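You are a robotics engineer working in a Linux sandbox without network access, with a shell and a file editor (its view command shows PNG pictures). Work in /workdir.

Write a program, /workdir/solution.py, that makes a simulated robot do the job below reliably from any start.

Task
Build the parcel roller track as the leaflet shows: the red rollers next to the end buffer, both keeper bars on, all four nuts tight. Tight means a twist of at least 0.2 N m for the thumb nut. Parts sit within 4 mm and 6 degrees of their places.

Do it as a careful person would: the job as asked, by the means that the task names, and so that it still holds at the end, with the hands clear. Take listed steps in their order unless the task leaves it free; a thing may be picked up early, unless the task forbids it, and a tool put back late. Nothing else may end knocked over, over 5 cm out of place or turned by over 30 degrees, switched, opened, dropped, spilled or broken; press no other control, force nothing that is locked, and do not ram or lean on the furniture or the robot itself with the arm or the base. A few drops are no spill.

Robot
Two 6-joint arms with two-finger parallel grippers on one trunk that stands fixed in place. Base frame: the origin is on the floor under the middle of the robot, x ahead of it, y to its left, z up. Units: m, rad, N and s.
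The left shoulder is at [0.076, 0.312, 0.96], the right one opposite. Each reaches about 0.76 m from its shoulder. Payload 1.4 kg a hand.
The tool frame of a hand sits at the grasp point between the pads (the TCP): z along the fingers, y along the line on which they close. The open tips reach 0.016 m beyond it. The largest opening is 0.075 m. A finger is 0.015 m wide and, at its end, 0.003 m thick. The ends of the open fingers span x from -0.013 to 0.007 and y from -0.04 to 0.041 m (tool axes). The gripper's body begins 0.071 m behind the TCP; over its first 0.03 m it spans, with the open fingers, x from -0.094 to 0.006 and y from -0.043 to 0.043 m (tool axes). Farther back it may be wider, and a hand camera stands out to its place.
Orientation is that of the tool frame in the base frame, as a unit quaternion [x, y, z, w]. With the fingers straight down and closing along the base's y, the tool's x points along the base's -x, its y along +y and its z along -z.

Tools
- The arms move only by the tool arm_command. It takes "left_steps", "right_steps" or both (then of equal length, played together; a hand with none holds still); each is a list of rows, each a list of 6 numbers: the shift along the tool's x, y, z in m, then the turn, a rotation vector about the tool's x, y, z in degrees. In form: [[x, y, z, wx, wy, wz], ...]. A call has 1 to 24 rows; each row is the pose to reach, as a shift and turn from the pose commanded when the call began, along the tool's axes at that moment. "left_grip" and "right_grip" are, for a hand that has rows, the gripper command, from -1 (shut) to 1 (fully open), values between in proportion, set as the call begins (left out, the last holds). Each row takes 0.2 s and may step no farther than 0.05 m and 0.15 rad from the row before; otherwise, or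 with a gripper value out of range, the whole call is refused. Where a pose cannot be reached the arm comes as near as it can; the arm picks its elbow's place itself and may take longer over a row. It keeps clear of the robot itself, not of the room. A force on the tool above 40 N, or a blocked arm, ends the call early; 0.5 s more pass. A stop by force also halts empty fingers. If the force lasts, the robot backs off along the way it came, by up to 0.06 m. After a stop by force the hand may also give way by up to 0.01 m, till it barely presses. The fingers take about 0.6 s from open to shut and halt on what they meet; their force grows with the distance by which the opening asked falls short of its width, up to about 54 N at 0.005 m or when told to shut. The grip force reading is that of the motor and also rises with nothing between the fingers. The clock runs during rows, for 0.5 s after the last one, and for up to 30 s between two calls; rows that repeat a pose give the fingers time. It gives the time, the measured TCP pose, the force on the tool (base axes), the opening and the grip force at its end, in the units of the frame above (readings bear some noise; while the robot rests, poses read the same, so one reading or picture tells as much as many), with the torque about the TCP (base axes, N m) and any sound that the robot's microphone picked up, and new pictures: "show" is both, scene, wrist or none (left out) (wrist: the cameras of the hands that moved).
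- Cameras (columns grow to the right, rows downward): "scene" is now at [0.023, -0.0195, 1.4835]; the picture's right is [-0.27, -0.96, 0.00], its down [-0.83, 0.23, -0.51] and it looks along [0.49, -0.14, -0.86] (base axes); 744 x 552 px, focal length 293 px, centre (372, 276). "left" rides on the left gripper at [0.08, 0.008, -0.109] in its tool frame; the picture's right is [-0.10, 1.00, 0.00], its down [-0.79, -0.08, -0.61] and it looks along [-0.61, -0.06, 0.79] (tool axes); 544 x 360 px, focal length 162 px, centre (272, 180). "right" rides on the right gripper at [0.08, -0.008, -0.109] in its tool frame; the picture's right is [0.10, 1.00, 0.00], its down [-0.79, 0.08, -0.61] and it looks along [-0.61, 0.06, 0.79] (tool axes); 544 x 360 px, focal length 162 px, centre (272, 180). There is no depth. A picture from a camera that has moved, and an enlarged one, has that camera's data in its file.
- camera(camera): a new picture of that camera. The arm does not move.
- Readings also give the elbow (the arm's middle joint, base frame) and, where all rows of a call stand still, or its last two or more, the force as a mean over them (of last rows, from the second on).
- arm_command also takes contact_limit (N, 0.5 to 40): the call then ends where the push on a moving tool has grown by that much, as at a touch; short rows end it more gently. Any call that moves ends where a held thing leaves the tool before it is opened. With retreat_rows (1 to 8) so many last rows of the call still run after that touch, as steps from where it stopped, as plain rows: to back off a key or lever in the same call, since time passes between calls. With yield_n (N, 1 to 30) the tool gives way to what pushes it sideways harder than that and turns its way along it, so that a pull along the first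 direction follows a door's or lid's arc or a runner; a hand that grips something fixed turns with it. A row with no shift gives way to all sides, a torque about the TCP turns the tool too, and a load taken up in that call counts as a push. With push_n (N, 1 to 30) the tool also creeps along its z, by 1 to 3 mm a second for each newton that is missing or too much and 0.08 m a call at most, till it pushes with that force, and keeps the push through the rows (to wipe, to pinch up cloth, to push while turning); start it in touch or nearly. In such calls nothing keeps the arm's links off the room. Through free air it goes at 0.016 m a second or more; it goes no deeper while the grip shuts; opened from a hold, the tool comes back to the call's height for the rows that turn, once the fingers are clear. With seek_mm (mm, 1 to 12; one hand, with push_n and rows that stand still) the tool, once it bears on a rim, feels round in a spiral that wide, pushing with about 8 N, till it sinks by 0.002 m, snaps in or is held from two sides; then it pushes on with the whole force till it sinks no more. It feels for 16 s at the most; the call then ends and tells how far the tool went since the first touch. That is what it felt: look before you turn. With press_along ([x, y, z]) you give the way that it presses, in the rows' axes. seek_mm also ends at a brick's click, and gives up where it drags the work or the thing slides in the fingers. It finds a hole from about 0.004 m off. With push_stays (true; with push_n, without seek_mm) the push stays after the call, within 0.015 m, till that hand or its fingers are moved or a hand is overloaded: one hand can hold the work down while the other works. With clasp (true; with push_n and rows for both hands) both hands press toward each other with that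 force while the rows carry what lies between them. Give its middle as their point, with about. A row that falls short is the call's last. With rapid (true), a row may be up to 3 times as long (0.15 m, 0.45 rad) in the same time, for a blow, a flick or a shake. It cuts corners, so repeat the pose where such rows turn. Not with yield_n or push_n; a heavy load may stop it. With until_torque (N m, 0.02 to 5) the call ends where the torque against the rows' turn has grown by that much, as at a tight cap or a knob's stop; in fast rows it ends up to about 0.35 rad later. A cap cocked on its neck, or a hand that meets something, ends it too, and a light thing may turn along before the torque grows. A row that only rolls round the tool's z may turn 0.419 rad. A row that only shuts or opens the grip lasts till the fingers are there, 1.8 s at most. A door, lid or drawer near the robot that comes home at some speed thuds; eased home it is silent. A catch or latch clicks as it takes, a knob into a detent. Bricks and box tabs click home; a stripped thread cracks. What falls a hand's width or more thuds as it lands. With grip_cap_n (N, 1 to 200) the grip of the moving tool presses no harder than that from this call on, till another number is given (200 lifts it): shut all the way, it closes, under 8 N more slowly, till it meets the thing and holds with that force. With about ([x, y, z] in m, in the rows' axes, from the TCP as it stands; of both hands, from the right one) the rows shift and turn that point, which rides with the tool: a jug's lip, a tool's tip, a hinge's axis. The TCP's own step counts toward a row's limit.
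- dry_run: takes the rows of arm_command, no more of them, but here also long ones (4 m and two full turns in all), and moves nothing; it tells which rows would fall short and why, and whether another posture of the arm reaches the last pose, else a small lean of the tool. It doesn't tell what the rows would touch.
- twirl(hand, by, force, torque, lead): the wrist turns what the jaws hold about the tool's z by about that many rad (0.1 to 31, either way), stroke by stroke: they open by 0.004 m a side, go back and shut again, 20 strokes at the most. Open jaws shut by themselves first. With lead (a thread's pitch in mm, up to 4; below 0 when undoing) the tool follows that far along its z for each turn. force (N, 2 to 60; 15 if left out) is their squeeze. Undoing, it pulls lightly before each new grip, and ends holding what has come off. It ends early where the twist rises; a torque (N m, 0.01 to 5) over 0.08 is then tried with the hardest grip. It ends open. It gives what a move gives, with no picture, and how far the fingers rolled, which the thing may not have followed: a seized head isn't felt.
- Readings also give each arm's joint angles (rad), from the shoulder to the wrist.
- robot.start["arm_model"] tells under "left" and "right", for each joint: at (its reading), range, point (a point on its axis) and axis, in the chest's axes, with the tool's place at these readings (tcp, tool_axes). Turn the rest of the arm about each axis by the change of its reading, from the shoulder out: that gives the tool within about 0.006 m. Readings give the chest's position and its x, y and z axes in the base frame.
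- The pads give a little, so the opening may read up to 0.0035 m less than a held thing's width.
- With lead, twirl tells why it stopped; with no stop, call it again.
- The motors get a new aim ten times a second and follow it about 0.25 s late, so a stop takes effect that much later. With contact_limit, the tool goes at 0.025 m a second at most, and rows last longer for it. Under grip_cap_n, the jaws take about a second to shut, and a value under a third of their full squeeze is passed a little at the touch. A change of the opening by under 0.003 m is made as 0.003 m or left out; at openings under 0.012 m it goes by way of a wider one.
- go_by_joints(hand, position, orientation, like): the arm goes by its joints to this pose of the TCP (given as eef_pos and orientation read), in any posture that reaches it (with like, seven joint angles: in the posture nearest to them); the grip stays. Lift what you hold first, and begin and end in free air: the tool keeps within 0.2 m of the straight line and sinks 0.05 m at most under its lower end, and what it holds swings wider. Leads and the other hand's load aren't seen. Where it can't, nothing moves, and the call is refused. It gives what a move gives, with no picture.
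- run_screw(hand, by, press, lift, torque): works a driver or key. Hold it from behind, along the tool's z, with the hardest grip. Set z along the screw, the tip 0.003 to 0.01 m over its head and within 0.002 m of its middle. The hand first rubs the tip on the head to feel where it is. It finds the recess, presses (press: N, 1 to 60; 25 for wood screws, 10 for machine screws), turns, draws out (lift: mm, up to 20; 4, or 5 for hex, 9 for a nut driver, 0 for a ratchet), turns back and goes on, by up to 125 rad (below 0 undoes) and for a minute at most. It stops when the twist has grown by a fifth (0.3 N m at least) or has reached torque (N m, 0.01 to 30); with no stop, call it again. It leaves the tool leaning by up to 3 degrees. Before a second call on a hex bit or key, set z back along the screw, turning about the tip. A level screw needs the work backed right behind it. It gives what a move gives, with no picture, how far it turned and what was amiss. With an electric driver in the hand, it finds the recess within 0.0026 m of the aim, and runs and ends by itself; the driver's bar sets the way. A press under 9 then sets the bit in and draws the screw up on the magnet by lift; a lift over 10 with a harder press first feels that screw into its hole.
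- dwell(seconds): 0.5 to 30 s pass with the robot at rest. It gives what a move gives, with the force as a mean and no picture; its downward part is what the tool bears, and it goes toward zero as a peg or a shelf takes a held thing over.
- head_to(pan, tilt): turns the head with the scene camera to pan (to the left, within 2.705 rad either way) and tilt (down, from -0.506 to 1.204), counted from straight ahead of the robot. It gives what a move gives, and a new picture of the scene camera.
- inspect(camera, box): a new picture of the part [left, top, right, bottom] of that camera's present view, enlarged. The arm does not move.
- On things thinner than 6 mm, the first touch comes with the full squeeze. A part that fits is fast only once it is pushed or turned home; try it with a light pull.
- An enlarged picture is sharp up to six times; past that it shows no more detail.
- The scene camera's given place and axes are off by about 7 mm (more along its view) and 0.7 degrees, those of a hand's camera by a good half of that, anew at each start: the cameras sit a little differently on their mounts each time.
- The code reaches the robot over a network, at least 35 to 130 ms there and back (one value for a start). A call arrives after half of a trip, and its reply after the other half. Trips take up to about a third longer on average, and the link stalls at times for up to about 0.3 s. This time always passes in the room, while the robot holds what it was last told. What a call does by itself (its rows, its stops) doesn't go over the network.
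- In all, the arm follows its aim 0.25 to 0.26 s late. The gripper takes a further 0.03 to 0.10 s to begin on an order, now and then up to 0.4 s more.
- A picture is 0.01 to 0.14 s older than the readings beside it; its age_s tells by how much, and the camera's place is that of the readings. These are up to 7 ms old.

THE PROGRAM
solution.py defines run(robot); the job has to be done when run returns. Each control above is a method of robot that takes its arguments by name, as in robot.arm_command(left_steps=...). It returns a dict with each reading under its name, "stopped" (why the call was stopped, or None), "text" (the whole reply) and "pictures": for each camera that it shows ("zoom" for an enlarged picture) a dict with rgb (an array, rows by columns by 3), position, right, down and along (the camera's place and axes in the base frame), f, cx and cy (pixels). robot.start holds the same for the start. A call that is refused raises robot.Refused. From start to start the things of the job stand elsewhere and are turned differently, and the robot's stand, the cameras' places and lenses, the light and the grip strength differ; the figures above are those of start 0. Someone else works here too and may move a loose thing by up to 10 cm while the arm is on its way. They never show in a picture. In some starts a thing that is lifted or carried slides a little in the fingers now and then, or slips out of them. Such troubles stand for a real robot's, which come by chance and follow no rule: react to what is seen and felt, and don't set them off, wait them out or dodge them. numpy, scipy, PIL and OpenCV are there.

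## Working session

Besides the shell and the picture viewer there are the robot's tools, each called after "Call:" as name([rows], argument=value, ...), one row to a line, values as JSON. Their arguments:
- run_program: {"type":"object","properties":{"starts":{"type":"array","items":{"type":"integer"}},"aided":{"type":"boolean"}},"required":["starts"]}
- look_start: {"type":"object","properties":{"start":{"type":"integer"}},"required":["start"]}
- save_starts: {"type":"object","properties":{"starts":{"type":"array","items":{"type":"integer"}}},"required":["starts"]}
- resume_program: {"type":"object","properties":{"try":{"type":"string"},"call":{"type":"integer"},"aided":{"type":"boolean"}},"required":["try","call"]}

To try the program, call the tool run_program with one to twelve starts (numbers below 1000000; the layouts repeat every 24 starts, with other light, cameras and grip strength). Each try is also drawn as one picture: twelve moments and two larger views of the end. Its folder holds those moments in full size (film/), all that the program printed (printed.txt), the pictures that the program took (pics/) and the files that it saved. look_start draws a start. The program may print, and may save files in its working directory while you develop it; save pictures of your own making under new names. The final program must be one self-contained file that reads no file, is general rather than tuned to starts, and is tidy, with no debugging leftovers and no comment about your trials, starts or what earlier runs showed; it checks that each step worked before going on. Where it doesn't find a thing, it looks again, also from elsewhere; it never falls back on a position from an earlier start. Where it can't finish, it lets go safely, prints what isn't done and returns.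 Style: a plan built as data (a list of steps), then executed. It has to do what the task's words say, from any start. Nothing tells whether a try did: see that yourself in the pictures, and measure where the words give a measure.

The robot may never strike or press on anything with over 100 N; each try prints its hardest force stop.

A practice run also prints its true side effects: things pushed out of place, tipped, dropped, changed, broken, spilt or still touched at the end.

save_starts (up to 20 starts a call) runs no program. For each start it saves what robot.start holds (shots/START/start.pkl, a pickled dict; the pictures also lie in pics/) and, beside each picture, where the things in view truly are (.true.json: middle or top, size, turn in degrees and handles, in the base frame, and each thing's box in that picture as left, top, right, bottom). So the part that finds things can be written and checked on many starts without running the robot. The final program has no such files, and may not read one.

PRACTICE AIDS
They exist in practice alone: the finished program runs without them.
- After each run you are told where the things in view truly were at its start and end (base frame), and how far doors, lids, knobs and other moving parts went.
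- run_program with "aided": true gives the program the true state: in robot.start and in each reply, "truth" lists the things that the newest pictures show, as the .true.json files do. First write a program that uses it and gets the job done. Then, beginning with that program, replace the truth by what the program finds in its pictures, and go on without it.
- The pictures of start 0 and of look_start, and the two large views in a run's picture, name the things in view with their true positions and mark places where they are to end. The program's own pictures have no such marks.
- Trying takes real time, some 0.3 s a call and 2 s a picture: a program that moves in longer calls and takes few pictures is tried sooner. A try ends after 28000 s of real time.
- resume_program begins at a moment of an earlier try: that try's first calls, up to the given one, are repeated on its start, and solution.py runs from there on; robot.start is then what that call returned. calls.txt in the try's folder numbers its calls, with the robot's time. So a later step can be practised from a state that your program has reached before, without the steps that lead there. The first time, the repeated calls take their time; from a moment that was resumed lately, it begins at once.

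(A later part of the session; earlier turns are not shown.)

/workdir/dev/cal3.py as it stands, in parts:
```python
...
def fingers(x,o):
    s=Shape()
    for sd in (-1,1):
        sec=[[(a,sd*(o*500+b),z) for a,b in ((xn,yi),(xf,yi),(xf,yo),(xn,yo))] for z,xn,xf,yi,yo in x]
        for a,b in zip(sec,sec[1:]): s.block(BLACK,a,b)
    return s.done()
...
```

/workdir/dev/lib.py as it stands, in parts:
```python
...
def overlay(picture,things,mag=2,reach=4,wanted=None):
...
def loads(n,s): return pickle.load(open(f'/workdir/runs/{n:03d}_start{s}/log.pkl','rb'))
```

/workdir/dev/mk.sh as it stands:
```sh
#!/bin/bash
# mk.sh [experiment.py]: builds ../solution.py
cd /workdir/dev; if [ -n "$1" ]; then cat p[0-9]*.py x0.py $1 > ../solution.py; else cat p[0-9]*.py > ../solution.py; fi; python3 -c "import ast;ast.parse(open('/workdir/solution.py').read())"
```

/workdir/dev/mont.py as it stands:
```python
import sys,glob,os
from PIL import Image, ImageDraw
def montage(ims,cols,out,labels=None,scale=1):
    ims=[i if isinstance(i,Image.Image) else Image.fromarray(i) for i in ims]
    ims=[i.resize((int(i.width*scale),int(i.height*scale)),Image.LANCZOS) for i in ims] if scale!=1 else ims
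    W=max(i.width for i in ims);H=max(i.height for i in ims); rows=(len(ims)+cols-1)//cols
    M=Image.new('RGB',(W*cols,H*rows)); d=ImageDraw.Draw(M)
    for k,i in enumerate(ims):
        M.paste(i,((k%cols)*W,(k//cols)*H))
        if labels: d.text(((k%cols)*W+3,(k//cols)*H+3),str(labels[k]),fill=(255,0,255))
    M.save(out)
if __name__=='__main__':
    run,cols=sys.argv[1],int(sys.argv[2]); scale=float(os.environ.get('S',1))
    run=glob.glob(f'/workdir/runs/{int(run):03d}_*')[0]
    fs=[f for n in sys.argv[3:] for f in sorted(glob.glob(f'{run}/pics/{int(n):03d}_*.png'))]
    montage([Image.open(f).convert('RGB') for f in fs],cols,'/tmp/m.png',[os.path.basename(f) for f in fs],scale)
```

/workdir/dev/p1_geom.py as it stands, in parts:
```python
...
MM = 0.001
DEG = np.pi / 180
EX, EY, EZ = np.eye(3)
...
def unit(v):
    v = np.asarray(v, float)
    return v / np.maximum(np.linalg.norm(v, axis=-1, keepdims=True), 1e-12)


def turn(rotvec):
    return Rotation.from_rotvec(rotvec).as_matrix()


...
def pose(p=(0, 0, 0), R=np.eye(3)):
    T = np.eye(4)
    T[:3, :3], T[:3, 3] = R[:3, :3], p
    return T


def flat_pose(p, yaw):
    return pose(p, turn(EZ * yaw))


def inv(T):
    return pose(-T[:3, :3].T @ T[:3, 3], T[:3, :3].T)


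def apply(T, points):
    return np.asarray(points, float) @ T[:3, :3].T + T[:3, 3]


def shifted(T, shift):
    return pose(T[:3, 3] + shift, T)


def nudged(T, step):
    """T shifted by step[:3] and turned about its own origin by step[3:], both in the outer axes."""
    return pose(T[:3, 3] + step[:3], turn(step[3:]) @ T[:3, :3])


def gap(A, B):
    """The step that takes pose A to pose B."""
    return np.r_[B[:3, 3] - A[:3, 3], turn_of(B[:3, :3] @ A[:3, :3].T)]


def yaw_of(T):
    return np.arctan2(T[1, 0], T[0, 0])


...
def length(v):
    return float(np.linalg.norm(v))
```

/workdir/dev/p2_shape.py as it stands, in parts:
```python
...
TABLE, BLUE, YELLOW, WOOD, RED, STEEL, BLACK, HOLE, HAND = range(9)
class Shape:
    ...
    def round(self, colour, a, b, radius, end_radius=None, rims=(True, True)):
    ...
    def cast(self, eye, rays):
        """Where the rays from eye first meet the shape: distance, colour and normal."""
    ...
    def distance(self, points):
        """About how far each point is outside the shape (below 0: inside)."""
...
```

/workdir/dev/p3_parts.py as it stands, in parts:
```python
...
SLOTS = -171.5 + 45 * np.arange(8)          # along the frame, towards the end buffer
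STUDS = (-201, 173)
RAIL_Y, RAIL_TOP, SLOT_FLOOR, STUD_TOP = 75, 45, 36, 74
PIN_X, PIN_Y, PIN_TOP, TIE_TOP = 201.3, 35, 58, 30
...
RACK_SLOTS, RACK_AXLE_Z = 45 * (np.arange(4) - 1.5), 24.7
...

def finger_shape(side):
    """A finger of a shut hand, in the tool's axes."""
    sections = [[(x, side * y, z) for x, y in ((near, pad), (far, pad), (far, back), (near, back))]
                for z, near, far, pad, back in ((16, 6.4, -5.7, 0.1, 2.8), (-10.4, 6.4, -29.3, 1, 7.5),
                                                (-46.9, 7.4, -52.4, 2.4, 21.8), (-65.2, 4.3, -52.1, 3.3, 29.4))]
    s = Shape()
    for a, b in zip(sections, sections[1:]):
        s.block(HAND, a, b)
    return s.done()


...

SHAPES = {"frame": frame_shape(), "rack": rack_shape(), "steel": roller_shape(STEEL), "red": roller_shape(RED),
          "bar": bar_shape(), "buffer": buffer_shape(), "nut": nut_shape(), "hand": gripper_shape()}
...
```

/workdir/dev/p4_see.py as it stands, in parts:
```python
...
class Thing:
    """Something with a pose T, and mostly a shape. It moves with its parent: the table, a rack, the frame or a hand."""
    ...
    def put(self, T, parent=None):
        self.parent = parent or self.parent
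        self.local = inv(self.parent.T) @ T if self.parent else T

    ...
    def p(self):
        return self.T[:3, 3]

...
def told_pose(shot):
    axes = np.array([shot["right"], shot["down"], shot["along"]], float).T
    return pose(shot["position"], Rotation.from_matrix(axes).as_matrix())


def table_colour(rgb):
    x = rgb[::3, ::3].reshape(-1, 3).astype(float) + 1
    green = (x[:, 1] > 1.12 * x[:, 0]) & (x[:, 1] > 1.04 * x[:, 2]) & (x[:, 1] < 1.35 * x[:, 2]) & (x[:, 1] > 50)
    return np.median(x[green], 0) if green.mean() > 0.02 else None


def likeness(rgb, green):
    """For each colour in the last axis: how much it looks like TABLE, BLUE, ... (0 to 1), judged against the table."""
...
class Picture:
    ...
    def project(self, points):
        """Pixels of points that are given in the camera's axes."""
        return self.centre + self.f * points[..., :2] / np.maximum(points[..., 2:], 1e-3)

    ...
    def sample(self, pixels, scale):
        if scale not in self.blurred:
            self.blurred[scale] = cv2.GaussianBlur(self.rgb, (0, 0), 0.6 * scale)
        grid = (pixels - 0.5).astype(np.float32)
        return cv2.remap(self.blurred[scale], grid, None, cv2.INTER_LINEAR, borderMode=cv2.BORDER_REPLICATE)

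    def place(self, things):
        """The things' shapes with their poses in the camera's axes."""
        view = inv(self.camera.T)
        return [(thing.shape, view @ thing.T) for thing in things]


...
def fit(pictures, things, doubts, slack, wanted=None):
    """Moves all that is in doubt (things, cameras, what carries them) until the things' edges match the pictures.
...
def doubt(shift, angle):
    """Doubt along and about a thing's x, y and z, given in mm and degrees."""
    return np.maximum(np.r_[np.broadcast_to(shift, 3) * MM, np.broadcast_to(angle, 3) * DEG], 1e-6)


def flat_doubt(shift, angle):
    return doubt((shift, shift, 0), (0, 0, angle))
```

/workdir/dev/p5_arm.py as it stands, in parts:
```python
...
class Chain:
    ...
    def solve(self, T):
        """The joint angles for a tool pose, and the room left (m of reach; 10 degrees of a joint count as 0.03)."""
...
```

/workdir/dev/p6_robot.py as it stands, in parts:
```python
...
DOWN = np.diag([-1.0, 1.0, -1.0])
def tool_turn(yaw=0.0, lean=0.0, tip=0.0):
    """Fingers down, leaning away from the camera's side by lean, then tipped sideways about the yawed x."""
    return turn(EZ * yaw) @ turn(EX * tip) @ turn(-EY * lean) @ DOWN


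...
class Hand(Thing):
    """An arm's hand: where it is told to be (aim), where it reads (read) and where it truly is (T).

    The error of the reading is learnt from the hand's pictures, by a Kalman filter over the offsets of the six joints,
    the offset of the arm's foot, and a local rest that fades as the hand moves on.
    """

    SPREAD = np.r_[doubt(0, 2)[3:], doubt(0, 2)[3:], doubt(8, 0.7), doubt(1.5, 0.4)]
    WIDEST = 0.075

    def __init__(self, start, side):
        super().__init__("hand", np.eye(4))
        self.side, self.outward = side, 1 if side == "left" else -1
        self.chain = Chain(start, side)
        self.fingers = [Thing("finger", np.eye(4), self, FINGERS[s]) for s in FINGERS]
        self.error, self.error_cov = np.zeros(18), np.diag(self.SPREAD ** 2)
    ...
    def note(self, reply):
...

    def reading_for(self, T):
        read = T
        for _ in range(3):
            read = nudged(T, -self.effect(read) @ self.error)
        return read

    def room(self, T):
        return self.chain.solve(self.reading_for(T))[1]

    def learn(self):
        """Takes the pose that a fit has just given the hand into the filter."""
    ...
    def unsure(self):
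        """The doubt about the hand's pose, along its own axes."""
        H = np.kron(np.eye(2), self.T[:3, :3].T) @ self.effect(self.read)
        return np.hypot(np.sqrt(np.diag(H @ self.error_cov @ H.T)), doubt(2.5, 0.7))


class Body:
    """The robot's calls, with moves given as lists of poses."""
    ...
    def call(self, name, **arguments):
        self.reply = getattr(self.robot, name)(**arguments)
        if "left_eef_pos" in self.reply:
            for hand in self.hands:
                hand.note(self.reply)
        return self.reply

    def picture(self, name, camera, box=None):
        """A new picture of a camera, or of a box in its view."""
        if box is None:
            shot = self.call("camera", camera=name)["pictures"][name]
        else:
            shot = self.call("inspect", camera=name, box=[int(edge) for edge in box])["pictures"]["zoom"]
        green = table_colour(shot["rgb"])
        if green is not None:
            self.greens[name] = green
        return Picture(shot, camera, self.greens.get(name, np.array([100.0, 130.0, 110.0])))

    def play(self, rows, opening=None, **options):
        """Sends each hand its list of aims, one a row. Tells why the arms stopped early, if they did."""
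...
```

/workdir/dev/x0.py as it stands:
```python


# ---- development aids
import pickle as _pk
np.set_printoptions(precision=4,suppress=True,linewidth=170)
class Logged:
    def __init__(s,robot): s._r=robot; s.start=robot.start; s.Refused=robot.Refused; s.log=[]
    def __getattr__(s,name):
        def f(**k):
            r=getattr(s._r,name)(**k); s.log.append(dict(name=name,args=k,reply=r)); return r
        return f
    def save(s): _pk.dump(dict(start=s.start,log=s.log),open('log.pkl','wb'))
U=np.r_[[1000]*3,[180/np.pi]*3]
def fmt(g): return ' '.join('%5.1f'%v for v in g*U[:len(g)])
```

View /tmp/m.png

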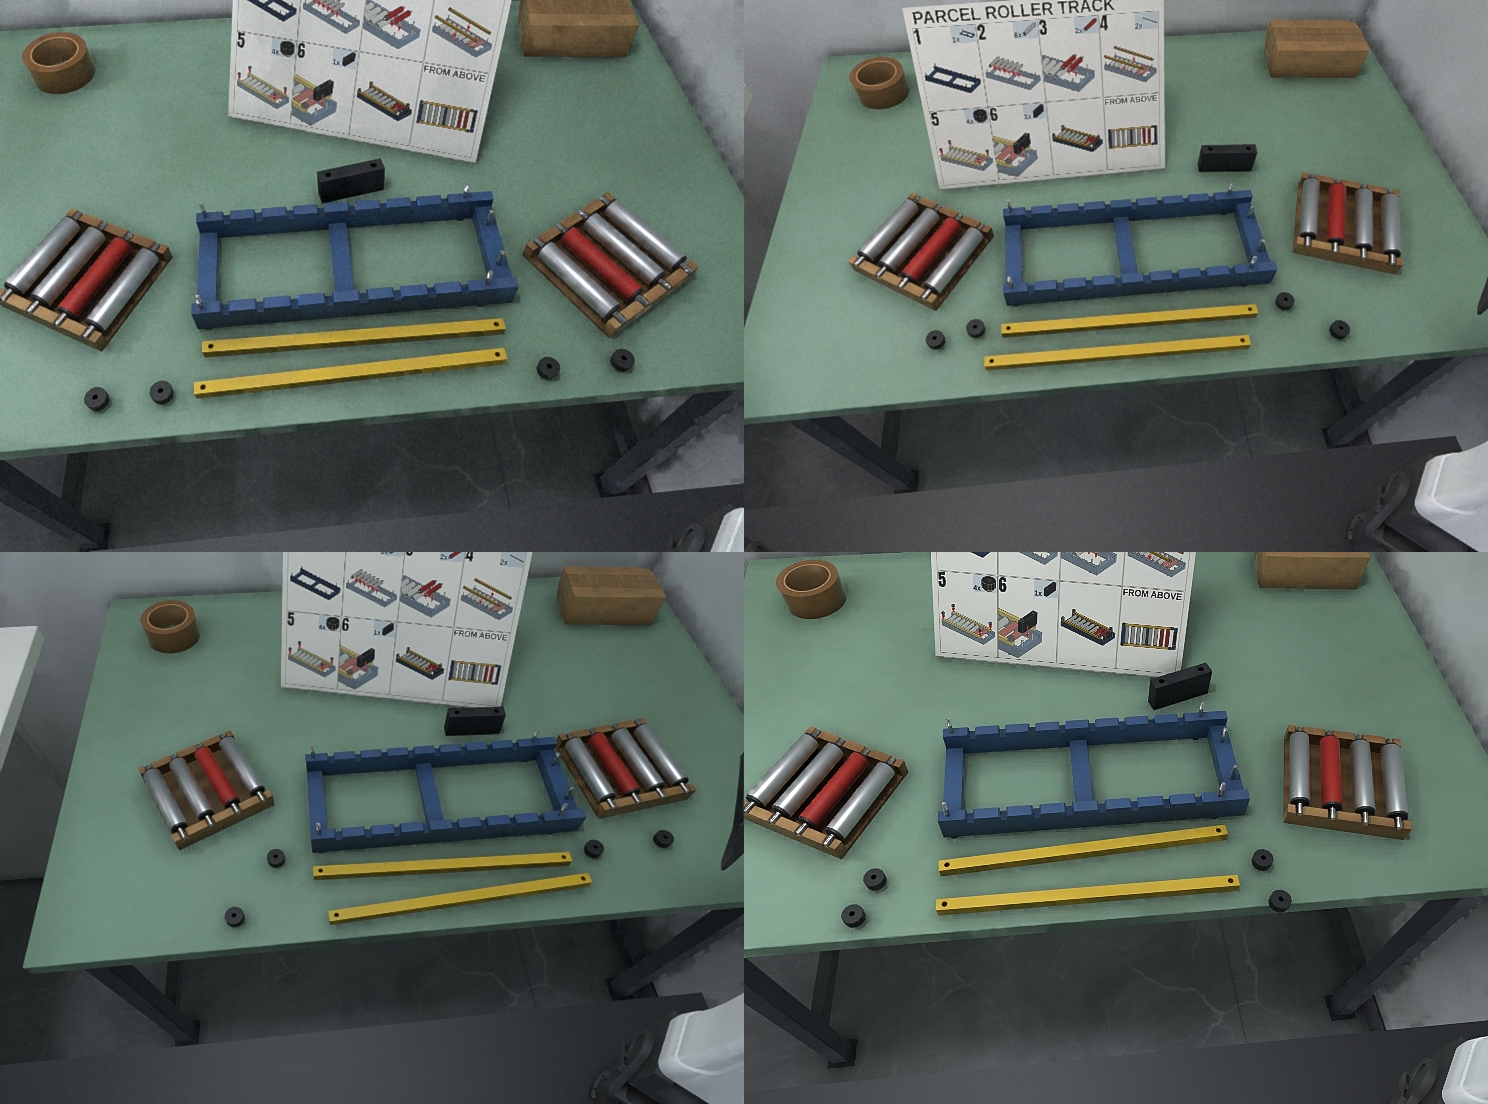

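```bash
cd /workdir/dev; cat > p7_scene.py <<'E'


# ---------------------------------------------------------------- what lies where

def on_frame(x, y, z):
    return pose(np.array([x, y, z]) * MM)


ROLLER_SEATS = [on_frame(x, 0, AXLE_Z) for x in SLOTS]
BAR_SEATS = [on_frame(np.mean(STUDS), y, RAIL_TOP + 8) for y in (-RAIL_Y, RAIL_Y)]
NUT_SEATS = [on_frame(x, y, RAIL_TOP + 16 + 9) for y in (-RAIL_Y, RAIL_Y) for x in STUDS]
BUFFER_SEAT = on_frame(PIN_X, 0, TIE_TOP + 25)
RACK_SEATS = [on_frame(x, 0, RACK_AXLE_Z) for x in RACK_SLOTS]
ROLLERS = ("steel", "red")
KIT = {"frame": 1, "rack": 2, "steel": 6, "red": 2, "bar": 2, "nut": 4, "buffer": 1}
COLOURS = {"frame": BLUE, "rack": WOOD, "steel": STEEL, "red": RED, "bar": YELLOW, "nut": BLACK, "buffer": BLACK}


def colour_match(picture, things, thing):
    """How well the picture's colours agree with the thing's, where it should be in sight (0 to 1)."""
    (shape, T), = picture.place([thing])
    outline = np.clip(picture.project(apply(T, shape.points)), 0, picture.size - 1)
    grid = np.stack(np.meshgrid(*np.linspace(outline.min(0), outline.max(0), 45).T), -1).reshape(-1, 2)
    rays = picture.rays(grid)
    depth, colour, _ = cast([(shape, T)], rays)
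    hit = np.flatnonzero(np.isfinite(depth))
    hit = hit[depth[hit] < cast(picture.place([t for t in things if t is not thing]), rays[hit])[0]]
    if len(hit) < 10:
        return 0.0
    return likeness(picture.sample(grid[None, hit], 1)[0], picture.green)[np.arange(len(hit)), colour[hit]].mean()


class Scene:
    """The parts on the table, found in the scene camera's picture and followed up in the hands' pictures."""

    USUAL_HEIGHT = 0.74     # of a workbench: the first guess, which the fit corrects

    def __init__(self, body):
        self.body, self.parts = body, []
        self.table = Thing("table", pose(EZ * self.USUAL_HEIGHT))
        self.eye, self.box, self.outline = None, None, None

    @property
    def things(self):
        return self.parts + [t for hand in self.body.hands for t in [hand] + hand.fingers]

    @property
    def frame(self):
        return next(iter(self.all("frame")), None)

    def all(self, *kinds):
        return [part for part in self.parts if part.kind in kinds]

    def add(self, kind, local, parent):
        self.parts.append(Thing(kind, parent.T @ local, parent))
        return self.parts[-1]

    def remove(self, part):
        self.parts = [other for other in self.parts if part not in other.line]

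    def at(self, holder, seat):
        """The part that sits in a seat of the frame or a rack."""
        return next((part for part in self.parts
                     if part.parent is holder and length((part.local[:3, 3] - seat[:3, 3])[:2]) < 6 * MM), None)

    def on_level(self, picture, pixels, height):
        """Where the pixels' rays meet the level at that height over the table (x, y)."""
        T = picture.camera.T
        rays = picture.rays(pixels) @ T[:3, :3].T
        return T[:2, 3] + rays[:, :2] * ((self.table.p[2] + height - T[2, 3]) / np.minimum(rays[:, 2], -0.05))[:, None]

    def table_mask(self, picture, like):
        lit = (like[..., TABLE] > 0.6) & (picture.rgb[..., 1] > 0.6 * picture.green[1])
        lit = cv2.morphologyEx(lit.astype(np.uint8), cv2.MORPH_OPEN, np.ones((5, 5), np.uint8))
        outlines = cv2.findContours(lit, cv2.RETR_EXTERNAL, cv2.CHAIN_APPROX_SIMPLE)[0]
        mask = np.zeros(lit.shape, np.uint8)
        if outlines:
            largest = max(map(cv2.contourArea, outlines))
            hull = cv2.convexHull(np.vstack([o for o in outlines if cv2.contourArea(o) > 0.05 * largest]))
            self.outline = self.on_level(picture, hull[:, 0] + 0.5, 0).astype(np.float32)
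            cv2.fillConvexPoly(mask, hull, 1)
        return mask > 0

    def patches(self, picture, mask, height, join):
        """The patches of a mask that no known thing explains, as rectangles on a level: middle, size and yaw."""
        rows, columns = np.nonzero(mask)
        known = np.isfinite(cast(picture.place(self.things), picture.rays(np.c_[columns, rows] + 0.5))[0])
        mask = mask.astype(np.uint8)
        mask[rows[known], columns[known]] = 0
        mask = cv2.morphologyEx(mask, cv2.MORPH_OPEN, np.ones((3, 3), np.uint8))
        width = 2 * int(join * picture.f / 2) + 1
        count, labels = cv2.connectedComponents(cv2.dilate(mask, np.ones((width, width), np.uint8)))
        rows, columns = np.nonzero(mask)
        points, labels = self.on_level(picture, np.c_[columns, rows] + 0.5, height), labels[rows, columns]
        for label in np.argsort(-np.bincount(labels, minlength=count)):
            if (labels == label).sum() > (0.012 * picture.f) ** 2:
                middle, (a, b), angle = cv2.minAreaRect(points[labels == label].astype(np.float32))
                yield np.array(middle), np.array([max(a, b), min(a, b)]), (angle + 90 * (a < b)) * DEG

    def guesses(self, picture, kind, mask):
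        """Poses on the table that the unexplained patches of the kind's colour suggest."""
        shape = SHAPES[kind]
        size = shape.high - shape.low
        rest = {"frame": 0, "rack": 0, "nut": 9 * MM}.get(kind, -shape.low[2])
        own, join = np.sort(size[:2])[::-1], {"frame": 0.03, "rack": 0.035}.get(kind, 0.002)
        turns = {"frame": (0, np.pi), "rack": (0, np.pi / 2)}.get(kind, (np.pi / 2 * (size[1] > size[0]),))
        for middle, seen, yaw in self.patches(picture, mask, rest + (shape.high + shape.low)[2] / 2, join):
            if 0.55 * own[0] < seen[0] < 1.3 * own[0] + size[2]:
                spare = seen - own - np.clip(seen - own, 0, size[2])
                options = [(0, -s / 2, s / 2) if abs(s) > 0.015 else (0,) for s in spare]
                yield [flat_pose([*middle, rest], yaw) @ flat_pose([x, y, 0], extra)
                       for x in options[0] for y in options[1] for extra in turns]

    def fill(self, picture, holder, seats, kinds):
        """Adds the parts that the picture shows in a holder's empty seats."""
        for seat in seats:
            if not self.at(holder, seat):
                matches = [colour_match(picture, self.things, Thing(kind, holder.T @ seat)) for kind in kinds]
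                if max(matches) > 0.55:
                    self.add(kinds[np.argmax(matches)], seat, holder)

    def tried(self, picture, kind, local):
        """Fits a part from a guess. Gives its score, and the part with what it holds."""
        part = self.add(kind, local, self.table)
        doubts = {part: flat_doubt(10, 0 if kind == "nut" else 8)}
        if kind == "frame":
            doubts[self.table] = doubt((0, 0, 10), 0)
        level = self.table.local
        fit([picture], self.things, doubts, (0.025, 0.014, 0.008), [part])
        if kind == "rack":
            self.fill(picture, part, RACK_SEATS, ROLLERS)
        elif kind == "frame":
            for seats, kinds in ((BAR_SEATS, ("bar",)), (ROLLER_SEATS, ROLLERS), (NUT_SEATS, ("nut",)),
                                 ([BUFFER_SEAT], ("buffer",))):
                self.fill(picture, part, seats, kinds)
        group = [other for other in self.parts if part in other.line]
        score = fit([picture], self.things, doubts, (0.006, 0.004), group) * colour_match(picture, self.things, part)
        self.remove(part)
        level, self.table.local = self.table.local, level
        return score, group, level

    def find_all(self, picture):
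        """Forgets what is not in a hand, and finds it anew."""
        self.parts = [part for part in self.parts if part.parent in self.body.hands]
        like = likeness(cv2.GaussianBlur(picture.rgb, (0, 0), 0.8), picture.green)
        inside = self.table_mask(picture, like)
        for kind in ("frame", "rack", "bar", "buffer", "nut", "red", "steel"):
            mask = (like[..., COLOURS[kind]] > 0.5) & inside
            while len(self.all(kind)) < KIT[kind]:
                found = [max((self.tried(picture, kind, T) for T in options), key=lambda trial: trial[0])
                         for options in list(self.guesses(picture, kind, mask))[:8]]
                found = sorted((trial for trial in found if trial[0] > 0.3), key=lambda trial: -trial[0])
                if not found:
                    break
                for score, group, self.table.local in found[:KIT[kind] - len(self.all(kind))]:
                    self.parts += group
                    group[0].score = score
        doubts = {part: flat_doubt(3, 0 if part.kind == "nut" else 2) for part in self.parts if part.parent is self.table}
        doubts.update({self.table: doubt((0, 0, 10), 0), picture.camera: doubt(4, 0.5)})
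        fit([picture], self.things, doubts, (0.008, 0.005, 0.004))
E
sed -i 's/^RAIL_Y, RAIL_TOP, SLOT_FLOOR, STUD_TOP = 75, 45, 36, 74/RAIL_Y, RAIL_TOP, SLOT_FLOOR, AXLE_Z, STUD_TOP = 75, 45, 36, 40, 74/' p3_parts.py
cat > t_survey.py <<'E'
from lib import *
import time,sys
ims=[]
for s in map(int,sys.argv[1:]):
    L=loads(7,s); b=Body(type('R',(),{'start':L['start']}))
    for h in b.hands: h.note(L['log'][1]['reply'])
    shot=L['log'][2]['reply']['pictures']['zoom']; sc=Scene(b)
    pic=Picture(shot,Thing('camera',told_pose(shot)),table_colour(shot['rgb']))
    t=time.time(); sc.find_all(pic); t=time.time()-t
    truth=L['log'][1]['reply']['truth']; truth=truth['things'] if isinstance(truth,dict) else truth
    names={'steel':'steel roller','red':'brake roller','bar':'keeper bar','buffer':'end buffer','nut':'thumb nut'}
    err=[min(length(np.array(x['centre'][:2])-p.p[:2]) for x in truth if x['name']==names[p.kind]) for p in sc.parts if p.kind in names and any(x['name']==names[p.kind] for x in truth)]
    print(s,'%.1fs'%t,{k:len(sc.all(k)) for k in KIT if len(sc.all(k))!=KIT[k]},'z %.4f'%sc.table.p[2],'frame',sc.frame.p[:2],'%.1f'%(yaw_of(sc.frame.T)/DEG),'err %.1f..%.1f'%(min(err)*1e3,max(err)*1e3),' '.join('%s %.2f/%.2f'%(p.kind[:3],p.score,p.share) for p in sc.parts if hasattr(p,'score')))
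    ims.append(overlay(pic,sc.things,mag=1))
montage(ims[:4],2,'/tmp/m.png')
E
python3 t_survey.py 0 1 2 3 4 5 6 7 8 9 10 11
```

```text
0 3.5s {} z 0.7386 frame [ 0.5421 -0.1143] -89.8 err 5.8..209.6 fra 0.78/0.94 rac 0.80/0.89 rac 0.72/0.89 bar 0.94/1.00 bar 0.92/0.99 buf 0.87/0.99 nut 0.84/1.00 nut 0.82/1.00 nut 0.81/1.00
1 5.2s {} z 0.7349 frame [ 0.5349 -0.0443] -90.1 err 17.3..253.8 fra 0.84/0.96 rac 0.72/0.82 rac 0.69/0.87 bar 0.94/1.00 bar 0.94/1.00 buf 0.89/0.97 nut 0.89/1.00 nut 0.88/1.00 nut 0.87/1.00
2 6.4s {} z 0.7260 frame [ 0.5332 -0.0532] -90.2 err 8.1..10.3 fra 0.84/0.95 rac 0.69/0.66 rac 0.66/0.69 bar 0.95/1.00 bar 0.94/1.00 buf 0.89/0.97 nut 0.89/1.00 nut 0.87/1.00 nut 0.76/0.98 nut 0.70/0.95
3 4.0s {} z 0.7492 frame [ 0.5402 -0.1077] -90.2 err 5.2..8.5 fra 0.90/0.97 rac 0.76/0.80 rac 0.74/0.89 bar 0.96/0.99 bar 0.95/1.00 buf 0.89/0.96 nut 0.91/1.00 nut 0.90/1.00 nut 0.88/0.97 nut 0.77/0.97
4 4.4s {} z 0.7516 frame [ 0.5328 -0.1323] -90.1 err 19.0..23.1 fra 0.82/0.94 rac 0.81/0.91 rac 0.79/0.92 bar 0.94/1.00 bar 0.94/1.00 buf 0.87/0.96 nut 0.89/1.00 nut 0.88/1.00 nut 0.83/0.97 nut 0.83/0.97
5 6.0s {} z 0.7414 frame [ 0.5331 -0.104 ] -89.6 err 6.2..9.8 fra 0.88/0.95 rac 0.79/0.90 rac 0.72/0.95 bar 0.94/0.99 bar 0.94/1.00 buf 0.76/0.97 nut 0.89/1.00 nut 0.87/1.00 nut 0.71/0.97 nut 0.62/0.92
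6 4.3s {} z 0.7465 frame [ 0.537  -0.0567] -89.5 err 3.4..8.1 fra 0.87/0.96 rac 0.80/0.89 rac 0.74/0.85 bar 0.92/1.00 bar 0.90/0.97 buf 0.73/0.77 nut 0.86/1.00 nut 0.85/1.00 nut 0.85/1.00 nut 0.84/1.00
7 6.2s {} z 0.7434 frame [ 0.5387 -0.1162] -89.9 err 4.0..7.0 fra 0.87/0.95 rac 0.79/0.95 rac 0.72/0.83 bar 0.93/1.00 bar 0.93/0.99 buf 0.87/0.98 nut 0.87/1.00 nut 0.86/1.00 nut 0.83/1.00 nut 0.81/0.97
8 6.2s {} z 0.7230 frame [ 0.536  -0.1705] -90.2 err 7.1..250.5 fra 0.83/0.94 rac 0.73/0.91 rac 0.67/0.95 bar 0.93/0.99 bar 0.93/1.00 buf 0.79/0.96 nut 0.89/1.00 nut 0.87/1.00 nut 0.79/0.97
9 7.5s {} z 0.7490 frame [ 0.5352 -0.196 ] -90.2 err 15.6..17.8 fra 0.89/0.95 rac 0.73/0.92 rac 0.60/0.86 bar 0.94/1.00 bar 0.93/1.00 buf 0.73/0.80 nut 0.86/1.00 nut 0.85/1.00 nut 0.83/1.00 nut 0.76/0.94
10 3.6s {} z 0.7396 frame [0.537  0.0032] -89.9 err 14.1..17.5 fra 0.84/0.96 rac 0.82/0.92 rac 0.77/0.98 bar 0.93/1.00 bar 0.92/1.00 buf 0.90/1.00 nut 0.90/1.00 nut 0.85/1.00 nut 0.85/1.00 nut 0.82/1.00
11 6.1s {} z 0.7342 frame [ 0.594  -0.0516] -90.5 err 11.6..17.9 fra 0.91/0.95 rac 0.77/0.92 rac 0.66/0.70 bar 0.98/1.00 bar 0.97/1.00 buf 0.84/0.89 nut 0.90/1.00 nut 0.89/1.00 nut 0.88/1.00 nut 0.83/0.98
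```

```bash
cd /workdir/dev; python3 - <<'E'
s=open('p7_scene.py').read()
s=s.replace('''        if kind == "frame":
            doubts[self.table] = doubt((0, 0, 10), 0)
''','''        if kind == "frame" and not self.levelled:
            doubts[self.table] = doubt((0, 0, 10), 0)
''')
s=s.replace('''            for seats, kinds in ((BAR_SEATS, ("bar",)), (ROLLER_SEATS, ROLLERS), (NUT_SEATS, ("nut",)),
                                 ([BUFFER_SEAT], ("buffer",))):
                self.fill(picture, part, seats, kinds)
''','''            self.fill(picture, part, BAR_SEATS, ("bar",))
            self.fill(picture, part, ROLLER_SEATS, ROLLERS)
            if all(self.at(part, seat) for seat in BAR_SEATS):
                self.fill(picture, part, NUT_SEATS, ("nut",))
                self.fill(picture, part, [BUFFER_SEAT], ("buffer",))
''')
s=s.replace('''        doubts.update({self.table: doubt((0, 0, 10), 0), picture.camera: doubt(4, 0.5)})
        fit([picture], self.things, doubts, (0.008, 0.005, 0.004))
''','''        if self.frame and not self.levelled:
            doubts.update({self.table: doubt((0, 0, 5), 0), picture.camera: doubt(5, 0.5)})
            self.levelled = True
        if doubts:
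            fit([picture], self.things, doubts, (0.008, 0.005, 0.004))

    def aim_head(self, pan):
        """Turns the head to the table, and picks the part of its view round the blue frame."""
        shot = self.body.call("head_to", pan=pan, tilt=0.98)["pictures"]["scene"]
        self.eye, self.levelled = Thing("camera", told_pose(shot)), False
        picture = self.body.developed("scene", shot, self.eye)
        like = likeness(cv2.GaussianBlur(picture.rgb, (0, 0), 0.8), picture.green)
        self.parts, self.box = [], None
        mask = (like[..., BLUE] > 0.5) & self.table_mask(picture, like)
        for middle, size, _ in self.patches(picture, mask, 0.03, 0.03):
            if size[0] > 0.3:
                corners = [[*middle + (x, y), self.table.p[2]] for x in (-0.26, 0.3) for y in (-0.56, 0.56)]
                pixels = picture.project(apply(inv(self.eye.T), corners))
                half = picture.size / 2 * min(1, (np.ptp(pixels, axis=0) / picture.size).max())
                centre = np.clip((pixels.min(0) + pixels.max(0)) / 2, half, picture.size - half)
                self.box = np.r_[centre - half, centre + half]
                return

    def survey(self):
        if self.eye is None:
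            self.aim_head(0.0)
        self.find_all(self.body.picture("scene", self.eye, self.box))

    def missing(self):
        return [kind for kind in KIT if kind != "rack" and len(self.all(kind)) < KIT[kind]]

    def look(self, hands, zoom_on=None):
        """Fits the hands, what they hold and the parts near them to new pictures of the hands' cameras."""
        pictures = [self.body.picture(hand.side, hand.camera) for hand in hands]
        near = [part for part in self.parts
                if any(part.shape.distance(apply(inv(part.T), [hand.p]))[0] < 0.22 for hand in hands)]
        doubts = {hand: hand.unsure() for hand in hands}
        for part in near:
            spin = 0 if part.kind == "nut" else 1
            if part.parent is self.table:
                doubts[part] = flat_doubt(2, spin)
            elif part.parent in hands:
                doubts[part] = doubt(3, (3, 3 * (part.kind not in ROLLERS), 3 * spin))
            elif part.kind in ROLLERS:
                doubts[part] = doubt((0.3, 1.5, 0.2), (0.1, 0, 0.2))
        wide = max(doubts[hand][3:].max() for hand in hands) > 1.5 * DEG
        share = fit(pictures, self.things, doubts, (0.15, 0.1) * bool(wide) + (0.06, 0.03, 0.015, 0.015), near)
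        for hand, picture in zip(hands, pictures):
            if not hand.calibrated:
                self.calibrate(hand, picture)
            hand.learn()
        self.pictures = pictures
        return share

    def calibrate(self, hand, picture):
        """Finds where the camera truly sits on the hand, from the outlines of the fingers."""
        lens = Thing("camera", hand.camera.T)
        picture.camera, before = lens, hand.T
        if fit([picture], self.things, {hand: doubt(4, 0)}, (0.06, 0.04, 0.02, 0.015), hand.fingers) > 0.5:
            hand.camera.put(lens.T)
            hand.calibrated = True
        picture.camera = hand.camera
''')
s=s.replace("self.eye, self.box, self.outline = None, None, None","self.eye, self.box, self.outline, self.levelled = None, None, None, False")
open('p7_scene.py','w').write(s)

s=open('p6_robot.py').read()
s=s.replace('''        green = table_colour(shot["rgb"])
''','''        return self.developed(name, shot, camera)

    def developed(self, name, shot, camera):
        green = table_colour(shot["rgb"])
''')
s=s.replace("doubt(8, 0.7), doubt(1.5, 0.4)]","doubt(12, 0.8), doubt(1.5, 0.4)]")
s=s.replace('''    def reading_for(self, T):
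        read = T
        for _ in range(3):''','''    def reading_for(self, T, rounds=3):
        read = T
        for _ in range(rounds):''')
s=s.replace("return self.chain.solve(self.reading_for(T))[1]","return self.chain.solve(self.reading_for(T, 1))[1]")
open('p6_robot.py','w').write(s)

s=open('p3_parts.py').read()
s=s.replace('''def finger_shape(side):
    """A finger of a shut hand, in the tool's axes."""
    sections = [[(x, side * y, z) for x, y in ((near, pad), (far, pad), (far, back), (near, back))]
                for z, near, far, pad, back in ((16, 6.4, -5.7, 0.1, 2.8), (-10.4, 6.4, -29.3, 1, 7.5),
                                                (-46.9, 7.4, -52.4, 2.4, 21.8), (-65.2, 4.3, -52.1, 3.3, 29.4))]
''','''# A finger of a shut hand, in the tool's axes: at each z, its span in x and in y.
FINGER = np.array([(16, 6.4, -5.7, 0.1, 2.8), (-10.4, 6.4, -29.3, 1, 7.5), (-46.9, 7.4, -52.4, 2.4, 21.8),
                   (-65.2, 4.3, -52.1, 3.3, 29.4)])


def finger_shape(side):
    sections = [[(x, side * y, z) for x, y in ((near, pad), (far, pad), (far, back), (near, back))]
                for z, near, far, pad, back in FINGER]
''')
s=s.replace('''SHAPES = {''','''def finger_skin():
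    points = []
    for z in np.r_[16:-12:-4, -16:-66:-8]:
        near, far, pad, back = (np.interp(-z, -FINGER[:, 0], column) for column in FINGER.T[1:])
        points += [(x, y, z) for x in np.linspace(near, far, 8) for y in (pad, back)]
    return np.array(points) * MM


def hand_skin(opening):
    """Points all over the parts of a hand that come near the work: fingers, gripper and camera."""
    finger = FINGER_SKIN + EY * opening / 2
    return np.vstack([finger, finger * (1, -1, 1), GRIPPER_SKIN])


FINGER_SKIN = finger_skin()
GRIPPER_SKIN = MM * np.array([(x, y, -70) for x in range(-96, 9, 13) for y in range(-45, 46, 15)]
                             + [(x, y, z) for x, z in ((96, -97), (80, -109), (110, -115)) for y in range(-30, 31, 10)])
SHAPES = {''')
open('p3_parts.py','w').write(s)
E
cat > p8_moves.py <<'E'


# ---------------------------------------------------------------- moves among the parts

class Trouble(Exception):
    """A step did not go as planned."""


def way_out(T):
    """The steepest way up in which the pads slide along what is between them."""
    return unit(EZ - T[:3, 1] * T[2, 1])


class Worker:
    """Reaching, taking and letting go, each checked by the readings or a picture."""

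    CARRY = 0.115       # height of the TCP over the table on the way

    def __init__(self, robot):
        self.body = Body(robot)
        self.scene = Scene(self.body)
        self.hands = self.body.hands

    def held(self, hand):
        return next((part for part in self.scene.parts if part.parent is hand), None)

    def lifted(self, T, height=CARRY):
        return shifted(T, EZ * max(0.0, self.scene.table.p[2] + height - T[2, 3]))

    def clearance(self, T, opening, but=()):
        """How far a hand at T stays from the table and the parts."""
        skin = apply(T, hand_skin(opening))
        room = skin[:, 2].min() - self.scene.table.p[2]
        for part in self.scene.parts:
            if part not in but and part.parent not in self.hands:
                points = apply(inv(part.T), skin)
                points = points[np.all((points > part.shape.low - 0.01) & (points < part.shape.high + 0.01), 1)]
                room = min(room, part.shape.distance(points).min(initial=1))
        return room

    def ease(self, hand, T, opening, but=()):
        """How easy it is to work at T: 0 with room all round, less as reach or clearance get tight, or None."""
        reach = min(hand.room(T), hand.room(self.lifted(T)) + 0.004)
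        clear = self.clearance(T, opening, but) if reach > 0.006 else 0
        if clear < 0.5 * MM:
            return None
        return 4 * min(0, reach / 0.03 - 1) + 4 * min(0, clear / (4 * MM) - 1)

    def move(self, ways, **options):
        """Takes the hands through lists of true poses."""
        stopped = self.body.move({hand: [hand.reading_for(T) for T in way] for hand, way in ways.items()}, **options)
        if stopped:
            raise Trouble(f"a move was stopped: {stopped}")

    def travel(self, goals, **options):
        """Up, across and down to the goals. Hands that have none get out of the way first."""
        self.park([hand for hand in self.hands if hand not in goals])
        self.move({hand: [self.lifted(hand.T), self.lifted(T), T] for hand, T in goals.items()}, **options)
        for hand in goals:
            if not hand.aim_known or length(gap(hand.aim, hand.read)[:3]) > 0.012:
                hand.aim, hand.aim_known = hand.read, True

    def park(self, hands):
        homes = {hand: pose((0.25, 0.47 * hand.outward, self.scene.table.p[2] + 0.25),
                            tool_turn(0.5 * hand.outward, 0.2)) for hand in hands}
        homes = {hand: T for hand, T in homes.items() if length(hand.p - T[:3, 3]) > 0.04}
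        if homes:
            self.move({hand: [self.lifted(hand.T), self.lifted(shifted(hand.T, -0.04 * EX), 0.15), T]
                       for hand, T in homes.items()}, speed=0.22)

    def step_to(self, goals, speed=0.05, **options):
        """Moves the aims by what the hands lack to their goals."""
        ways = {hand: [nudged(hand.aim, gap(hand.read, hand.reading_for(T)))] for hand, T in goals.items()}
        stopped = self.body.move(ways, speed=speed, **options)
        if stopped:
            raise Trouble(f"a move was stopped: {stopped}")

    def settle(self, goals, within, tries=4):
        """Corrects until the hands are at their goals, within the given shifts and turns in the base's axes."""
        for _ in range(tries):
            off = {hand: T for hand, T in goals.items() if np.any(np.abs(gap(hand.T, T)) > within)}
            if not off:
                return True
            self.step_to(off)
        return False

    def grip(self, hands, opening):
        self.body.play({hand: [hand.aim] for hand in hands}, opening=opening)

    def see(self, hands, *parts):
        """Looks with the hands' cameras, and makes sure that the parts are where they were thought to be."""
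        self.scene.look(hands)
        for part in parts:
            if part.sought < 12 or part.share < 0.5:
                raise Trouble(f"the {part.kind} is not where it was ({part.seen} of {part.sought} edge points)")

    def take(self, part, grasps, opening, width, hover):
        """Takes a part; grasps gives each hand's pose in the part's axes."""
        hands = list(grasps)

        def goals(back=0.0):
            return {hand: shifted(part.T @ G, back * way_out(part.T @ G)) for hand, G in grasps.items()}

        if not all(hand.calibrated for hand in hands):
            self.travel({hand: self.lifted(T) for hand, T in goals(hover).items()}, opening=opening)
            self.see(hands, part)
            self.move({hand: [T] for hand, T in goals(hover).items()})
        else:
            self.travel(goals(hover), opening=opening)
        self.see(hands, part)
        self.settle(goals(hover), doubt((2, 2, 6), 1.5), 2)
        self.step_to(goals())
        self.settle(goals(), doubt((2.5, 2.5, 2), 1.5), 2)
        self.note("at grasp", goals())
        if any(length(hand.p - T[:3, 3]) > 6 * MM for hand, T in goals().items()):
            raise Trouble(f"the fingers do not get down round the {part.kind}")
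        self.grip(hands, 0)
        if any(not width - 5 * MM < hand.opening < width + 3 * MM for hand in hands):
            raise Trouble(f"the fingers did not shut on the {part.kind}")
        part.put(part.T, hands[0])
        part.local[1, 3] -= (part.local @ grasps[hands[0]])[1, 3]

    def let_go(self, part, holder, hands, opening, back):
        self.grip(hands, opening)
        part.put(part.T, holder)
        self.move({hand: [shifted(hand.T, back * way_out(hand.T))] for hand in hands}, speed=0.08)

    def note(self, text, goals):
        for hand, T in goals.items():
            print(f"  {self.body.reply.get('time', 0):.0f} {text} {hand.side[0]} off {fmt(gap(T, hand.T))} | lag {fmt(gap(hand.aim, hand.read))} F {hand.force} open {hand.opening}")
E
cat > p9_job.py <<'E'


# ---------------------------------------------------------------- the steps of the job

ROLLER_WIDTH, ROLLER_OPENING = 0.0282, 0.039


class Job(Worker):

    def roller_move(self, hand, roller, holder, seat, start=None):
        """The easiest way for a hand to move a roller into a seat: (ease, grasp, seat as turned for it), or None."""
        start = roller.T if start is None else start
        toward = np.sign(start[:3, 1] @ (hand.chain.base - start[:3, 3]))
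        target = holder.T @ seat
        target = target @ flat_pose((0, 0, 0), np.pi * (np.sign(target[:3, 1] @ (hand.chain.base - target[:3, 3])) != toward))
        best = None
        for offset in (0, 15, 30):
            for lean in (20, 10, 0, 30, 37):
                base = -abs(lean - 15) / 25 - offset / 20
                if best and base <= best[0]:
                    continue
                G = pose(np.array([0, toward * offset, 6]) * MM, tool_turn(-toward * np.pi / 2, lean * DEG))
                ends = [self.easiest_spin(hand, T, G, roller) for T in (start, target)]
                if all(ends) and (not best or base + ends[0][0] + ends[1][0] > best[0]):
                    best = base + ends[0][0] + ends[1][0], ends[0][1] @ G, inv(holder.T) @ target @ ends[1][1] @ inv(ends[0][1])
        return best

    def easiest_spin(self, hand, T, G, roller):
        """A roller may be held from any side: the easiest turn of the grasp G about its axis."""
        best = None
        for angle in (0, 10, -10, 20, -20, 30, -30):
            if not best or -abs(angle) / 15 > best[0]:
                spin = pose(R=turn(EY * angle * DEG))
                ease = self.ease(hand, T @ spin @ G, ROLLER_OPENING, [roller])
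                if ease is not None and (not best or ease - abs(angle) / 15 > best[0]):
                    best = ease - abs(angle) / 15, spin
        return best

    def carry_roller(self, hand, roller, holder, seat, move):
        _, grasp, turned_seat = move
        self.take(roller, {hand: grasp}, ROLLER_OPENING, ROLLER_WIDTH, 0.035)

        def goal(height):
            return {hand: shifted(holder.T @ turned_seat @ inv(roller.local), EZ * height)}

        self.move({hand: [shifted(hand.T, 0.03 * EZ)]}, speed=0.08)
        self.travel(goal(0.028))
        self.see([hand], roller, holder)
        print("  in hand", fmt(gap(inv(grasp), roller.local)), roller.share, holder.share)
        self.settle(goal(0.028), doubt((2, 2, 8), 1), 2)
        self.step_to(goal(0.012))
        self.settle(goal(0.012), doubt((1.5, 1, 3), 0.6), 3)
        self.note("over slot", goal(0.012))
        self.step_to(goal(-0.003))
        self.note("in slot", goal(0))
        self.let_go(roller, holder, [hand], ROLLER_OPENING, 0.035)
        roller.local = seat
        self.see([hand], roller)
        print("  seated", fmt(gap(seat, roller.local)), roller.share)

    def deliver(self, rollers, holder, seat):
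        """Brings one of the rollers into a seat, by way of a free slot of the frame if one hand cannot do it."""
        scene = self.scene
        for group in rollers:
            options = [(move, hand, roller) for roller in group for hand in self.hands
                       if (move := self.roller_move(hand, roller, holder, seat))]
            if options:
                move, hand, roller = max(options, key=lambda option: option[0][0])
                print("move", hand.side, roller.kind, roller.p, "ease %.2f" % move[0])
                return self.carry_roller(hand, roller, holder, seat, move)
        options = []
        for roller in [roller for group in rollers for roller in group]:
            for stop in (stop for stop in ROLLER_SEATS if stop is not seat and not scene.at(scene.frame, stop)):
                for first, second in (self.hands, self.hands[::-1]):
                    there = self.roller_move(first, roller, scene.frame, stop)
                    onward = there and self.roller_move(second, roller, holder, seat, scene.frame.T @ stop)
                    if onward:
                        options.append((there[0] + onward[0], first, roller, stop, there))
        if not options:
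            raise Trouble("no hand reaches both a roller and its slot")
        ease, hand, roller, stop, move = max(options, key=lambda option: option[0])
        print("relay", hand.side, roller.kind, roller.p, "ease %.2f" % ease, stop[0, 3])
        self.carry_roller(hand, roller, scene.frame, stop, move)
        self.deliver([[roller]], holder, seat)

    def spare(self, kind):
        """The rollers of a kind that are not yet in a slot of their own: those at the buffer's end, and the others."""
        frame = self.scene.frame
        placed = [self.scene.at(frame, seat) for seat in (ROLLER_SEATS[6:] if kind == "red" else ROLLER_SEATS[:6])]
        loose = [roller for roller in self.scene.all(kind) if roller not in placed]
        return [[roller for roller in loose if ((inv(frame.T) @ roller.T)[0, 3] > 0.1) == end] for end in (True, False)]

    def roller(self, kind, slot):
        frame, seat = self.scene.frame, ROLLER_SEATS[slot]
        if not self.scene.at(frame, seat):
            self.deliver(self.spare(kind), frame, seat)

    def gather_reds(self):
        """Moves the red rollers to the rack at the buffer's end, while there are slots free to hand them over in."""
        scene = self.scene
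        rack = max(scene.all("rack"), key=lambda rack: (inv(scene.frame.T) @ rack.T)[0, 3])
        for roller in self.spare("red")[1]:
            self.deliver([[roller]], rack, next(seat for seat in RACK_SEATS if not scene.at(rack, seat)))
E
cat > e5.py <<'E'
def run(robot):
    robot=Logged(robot)
    try:
        j=Job(robot)
        j.park(j.hands); j.scene.survey(); print('missing',j.scene.missing(),j.scene.frame.p)
        j.roller('steel',5)
        j.gather_reds()
        for k in (3,4,2,1,0): j.roller('steel',k)
        for k in (6,7): j.roller('red',k)
        j.park(j.hands)
        for h in j.hands: print(h.side,h.error[:6]/DEG,fmt(h.error[6:12]),fmt(h.error[12:]),h.camera.local[:3,3])
    finally:
        robot.save()
E
./mk.sh e5.py; cat > t_plan.py <<'E'
from lib import *
exec(open('x0.py').read())
import time,sys
class Dry(Job):
    def carry_roller(s,hand,roller,holder,seat,move):
        G=move[1]; e=Rotation.from_matrix((roller.T@G)[:3,:3]@DOWN).as_euler('ZXY')/DEG; T=holder.T@move[2]@G; e2=Rotation.from_matrix(T[:3,:3]@DOWN).as_euler('ZXY')/DEG
        print('    off %.0f'%(G[1,3]*1e3),np.round(e),np.round(e2),'room %.3f %.3f'%(hand.room(roller.T@G),hand.room(T)),'clear %.1f %.1f'%(1e3*s.clearance(roller.T@G,.039,[roller]),1e3*s.clearance(T,.039,[roller])))
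        roller.put(holder.T@seat,holder)
for s in map(int,sys.argv[1:]):
    L=loads(7,s); j=Dry(type('R',(),{'start':L['start']}))
    for h in j.hands: h.note(L['log'][1]['reply'])
    shot=L['log'][2]['reply']['pictures']['zoom']; sc=j.scene
    sc.find_all(Picture(shot,Thing('camera',told_pose(shot)),table_colour(shot['rgb']))); print('start',s,sc.missing())
    t=time.time()
    j.roller('steel',5); j.gather_reds()
    for k in (3,4,2,1,0): j.roller('steel',k)
    for k in (6,7): j.roller('red',k)
    print(time.time()-t)
E
python3 t_plan.py 9 11
```

```text
start 9 []
move right steel [ 0.5567 -0.4584  0.7754] ease -0.20
    off 0 [  8.   0. -20.] [ -0.   0. -20.] room 0.047 0.092 clear 6.1 28.8
relay left red [0.6006 0.1675 0.7754] ease -1.48 -0.1715
    off 0 [ 26.  -0. -37.] [ -0.   0. -37.] room 0.061 0.047 clear 5.8 11.4
move right red [ 0.536  -0.0244  0.7907] ease -0.60
    off 0 [ -0.   0. -30.] [  8.   0. -30.] room 0.052 0.085 clear 10.9 5.9
move right steel [ 0.5698 -0.5474  0.7754] ease -0.88
    off 0 [  8.   0. -37.] [ -0.   0. -37.] room 0.057 0.141 clear 5.8 11.4
move right steel [ 0.5764 -0.592   0.7754] ease -1.55
    off 0 [  8. -10. -37.] [ -0.   0. -37.] room 0.052 0.154 clear 4.4 5.8
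move left steel [0.5809 0.2079 0.7754] ease -2.21
    off 0 [ 26.  -0. -37.] [ -0. -20. -37.] room 0.093 0.037 clear 5.8 6.4
move left steel [0.5611 0.2484 0.7754] ease -1.55
    off 0 [ 26.  -0. -37.] [ -0. -10. -37.] room 0.122 0.042 clear 8.1 6.8
move left steel [0.6203 0.127  0.7754] ease -1.55
    off 0 [ 26. -10. -37.] [ -0.   0. -37.] room 0.055 0.047 clear 4.4 5.8
move right red [ 0.5567 -0.4584  0.7754] ease -0.20
    off 0 [  8.   0. -20.] [ -0.   0. -20.] room 0.047 0.095 clear 6.1 6.1
move right red [ 0.5632 -0.5029  0.7754] ease -0.60
    off 0 [  8.   0. -30.] [ -0.   0. -30.] room 0.061 0.136 clear 7.6 5.9
4.265963554382324
start 11 []
move right steel [ 0.568  -0.3575  0.7588] ease -0.60
    off 0 [-16.   0. -30.] [ -1.   0. -30.] room 0.105 0.042 clear 5.9 28.9
relay left red [0.5957 0.316  0.7588] ease -3.49 -0.0815
    off 0 [-29.   0. -37.] [ -1.   0. -37.] room 0.093 0.034 clear 5.8 29.1
move right red [0.5948 0.03   0.7741] ease -2.21
    off 0 [ -1.  20. -37.] [-16.   0. -37.] room 0.041 0.132 clear 22.4 5.8
move right steel [ 0.5438 -0.4442  0.7588] ease -1.55
    off 0 [-16.   0. -37.] [ -1.  10. -37.] room 0.140 0.045 clear 5.8 7.7
move right steel [ 0.5317 -0.4875  0.7588] ease -0.88
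    off 0 [-16.   0. -37.] [ -1.   0. -37.] room 0.137 0.048 clear 8.1 5.8
move left steel [0.5738 0.2767 0.7588] ease -1.28
    off 0 [-29.   0. -37.] [ -1.   0. -37.] room 0.119 0.034 clear 8.1 5.8
move left steel [0.6177 0.3553 0.7588] ease -0.88
    off 0 [-29.   0. -37.] [ -1.   0. -37.] room 0.064 0.055 clear 5.8 5.8
move left steel [0.6396 0.3946 0.7588] ease -1.42
    off 0 [-29.  10. -30.] [ -1.   0. -30.] room 0.038 0.047 clear 3.9 5.9
move right red [ 0.5559 -0.4008  0.7588] ease -0.60
    off 0 [-16.   0. -30.] [ -1.   0. -30.] room 0.111 0.058 clear 5.9 5.9
move right red [ 0.568  -0.3575  0.7588] ease -0.60
    off 0 [-16.   0. -30.] [ -1.   0. -30.] room 0.105 0.071 clear 7.6 5.9
4.376519441604614
```

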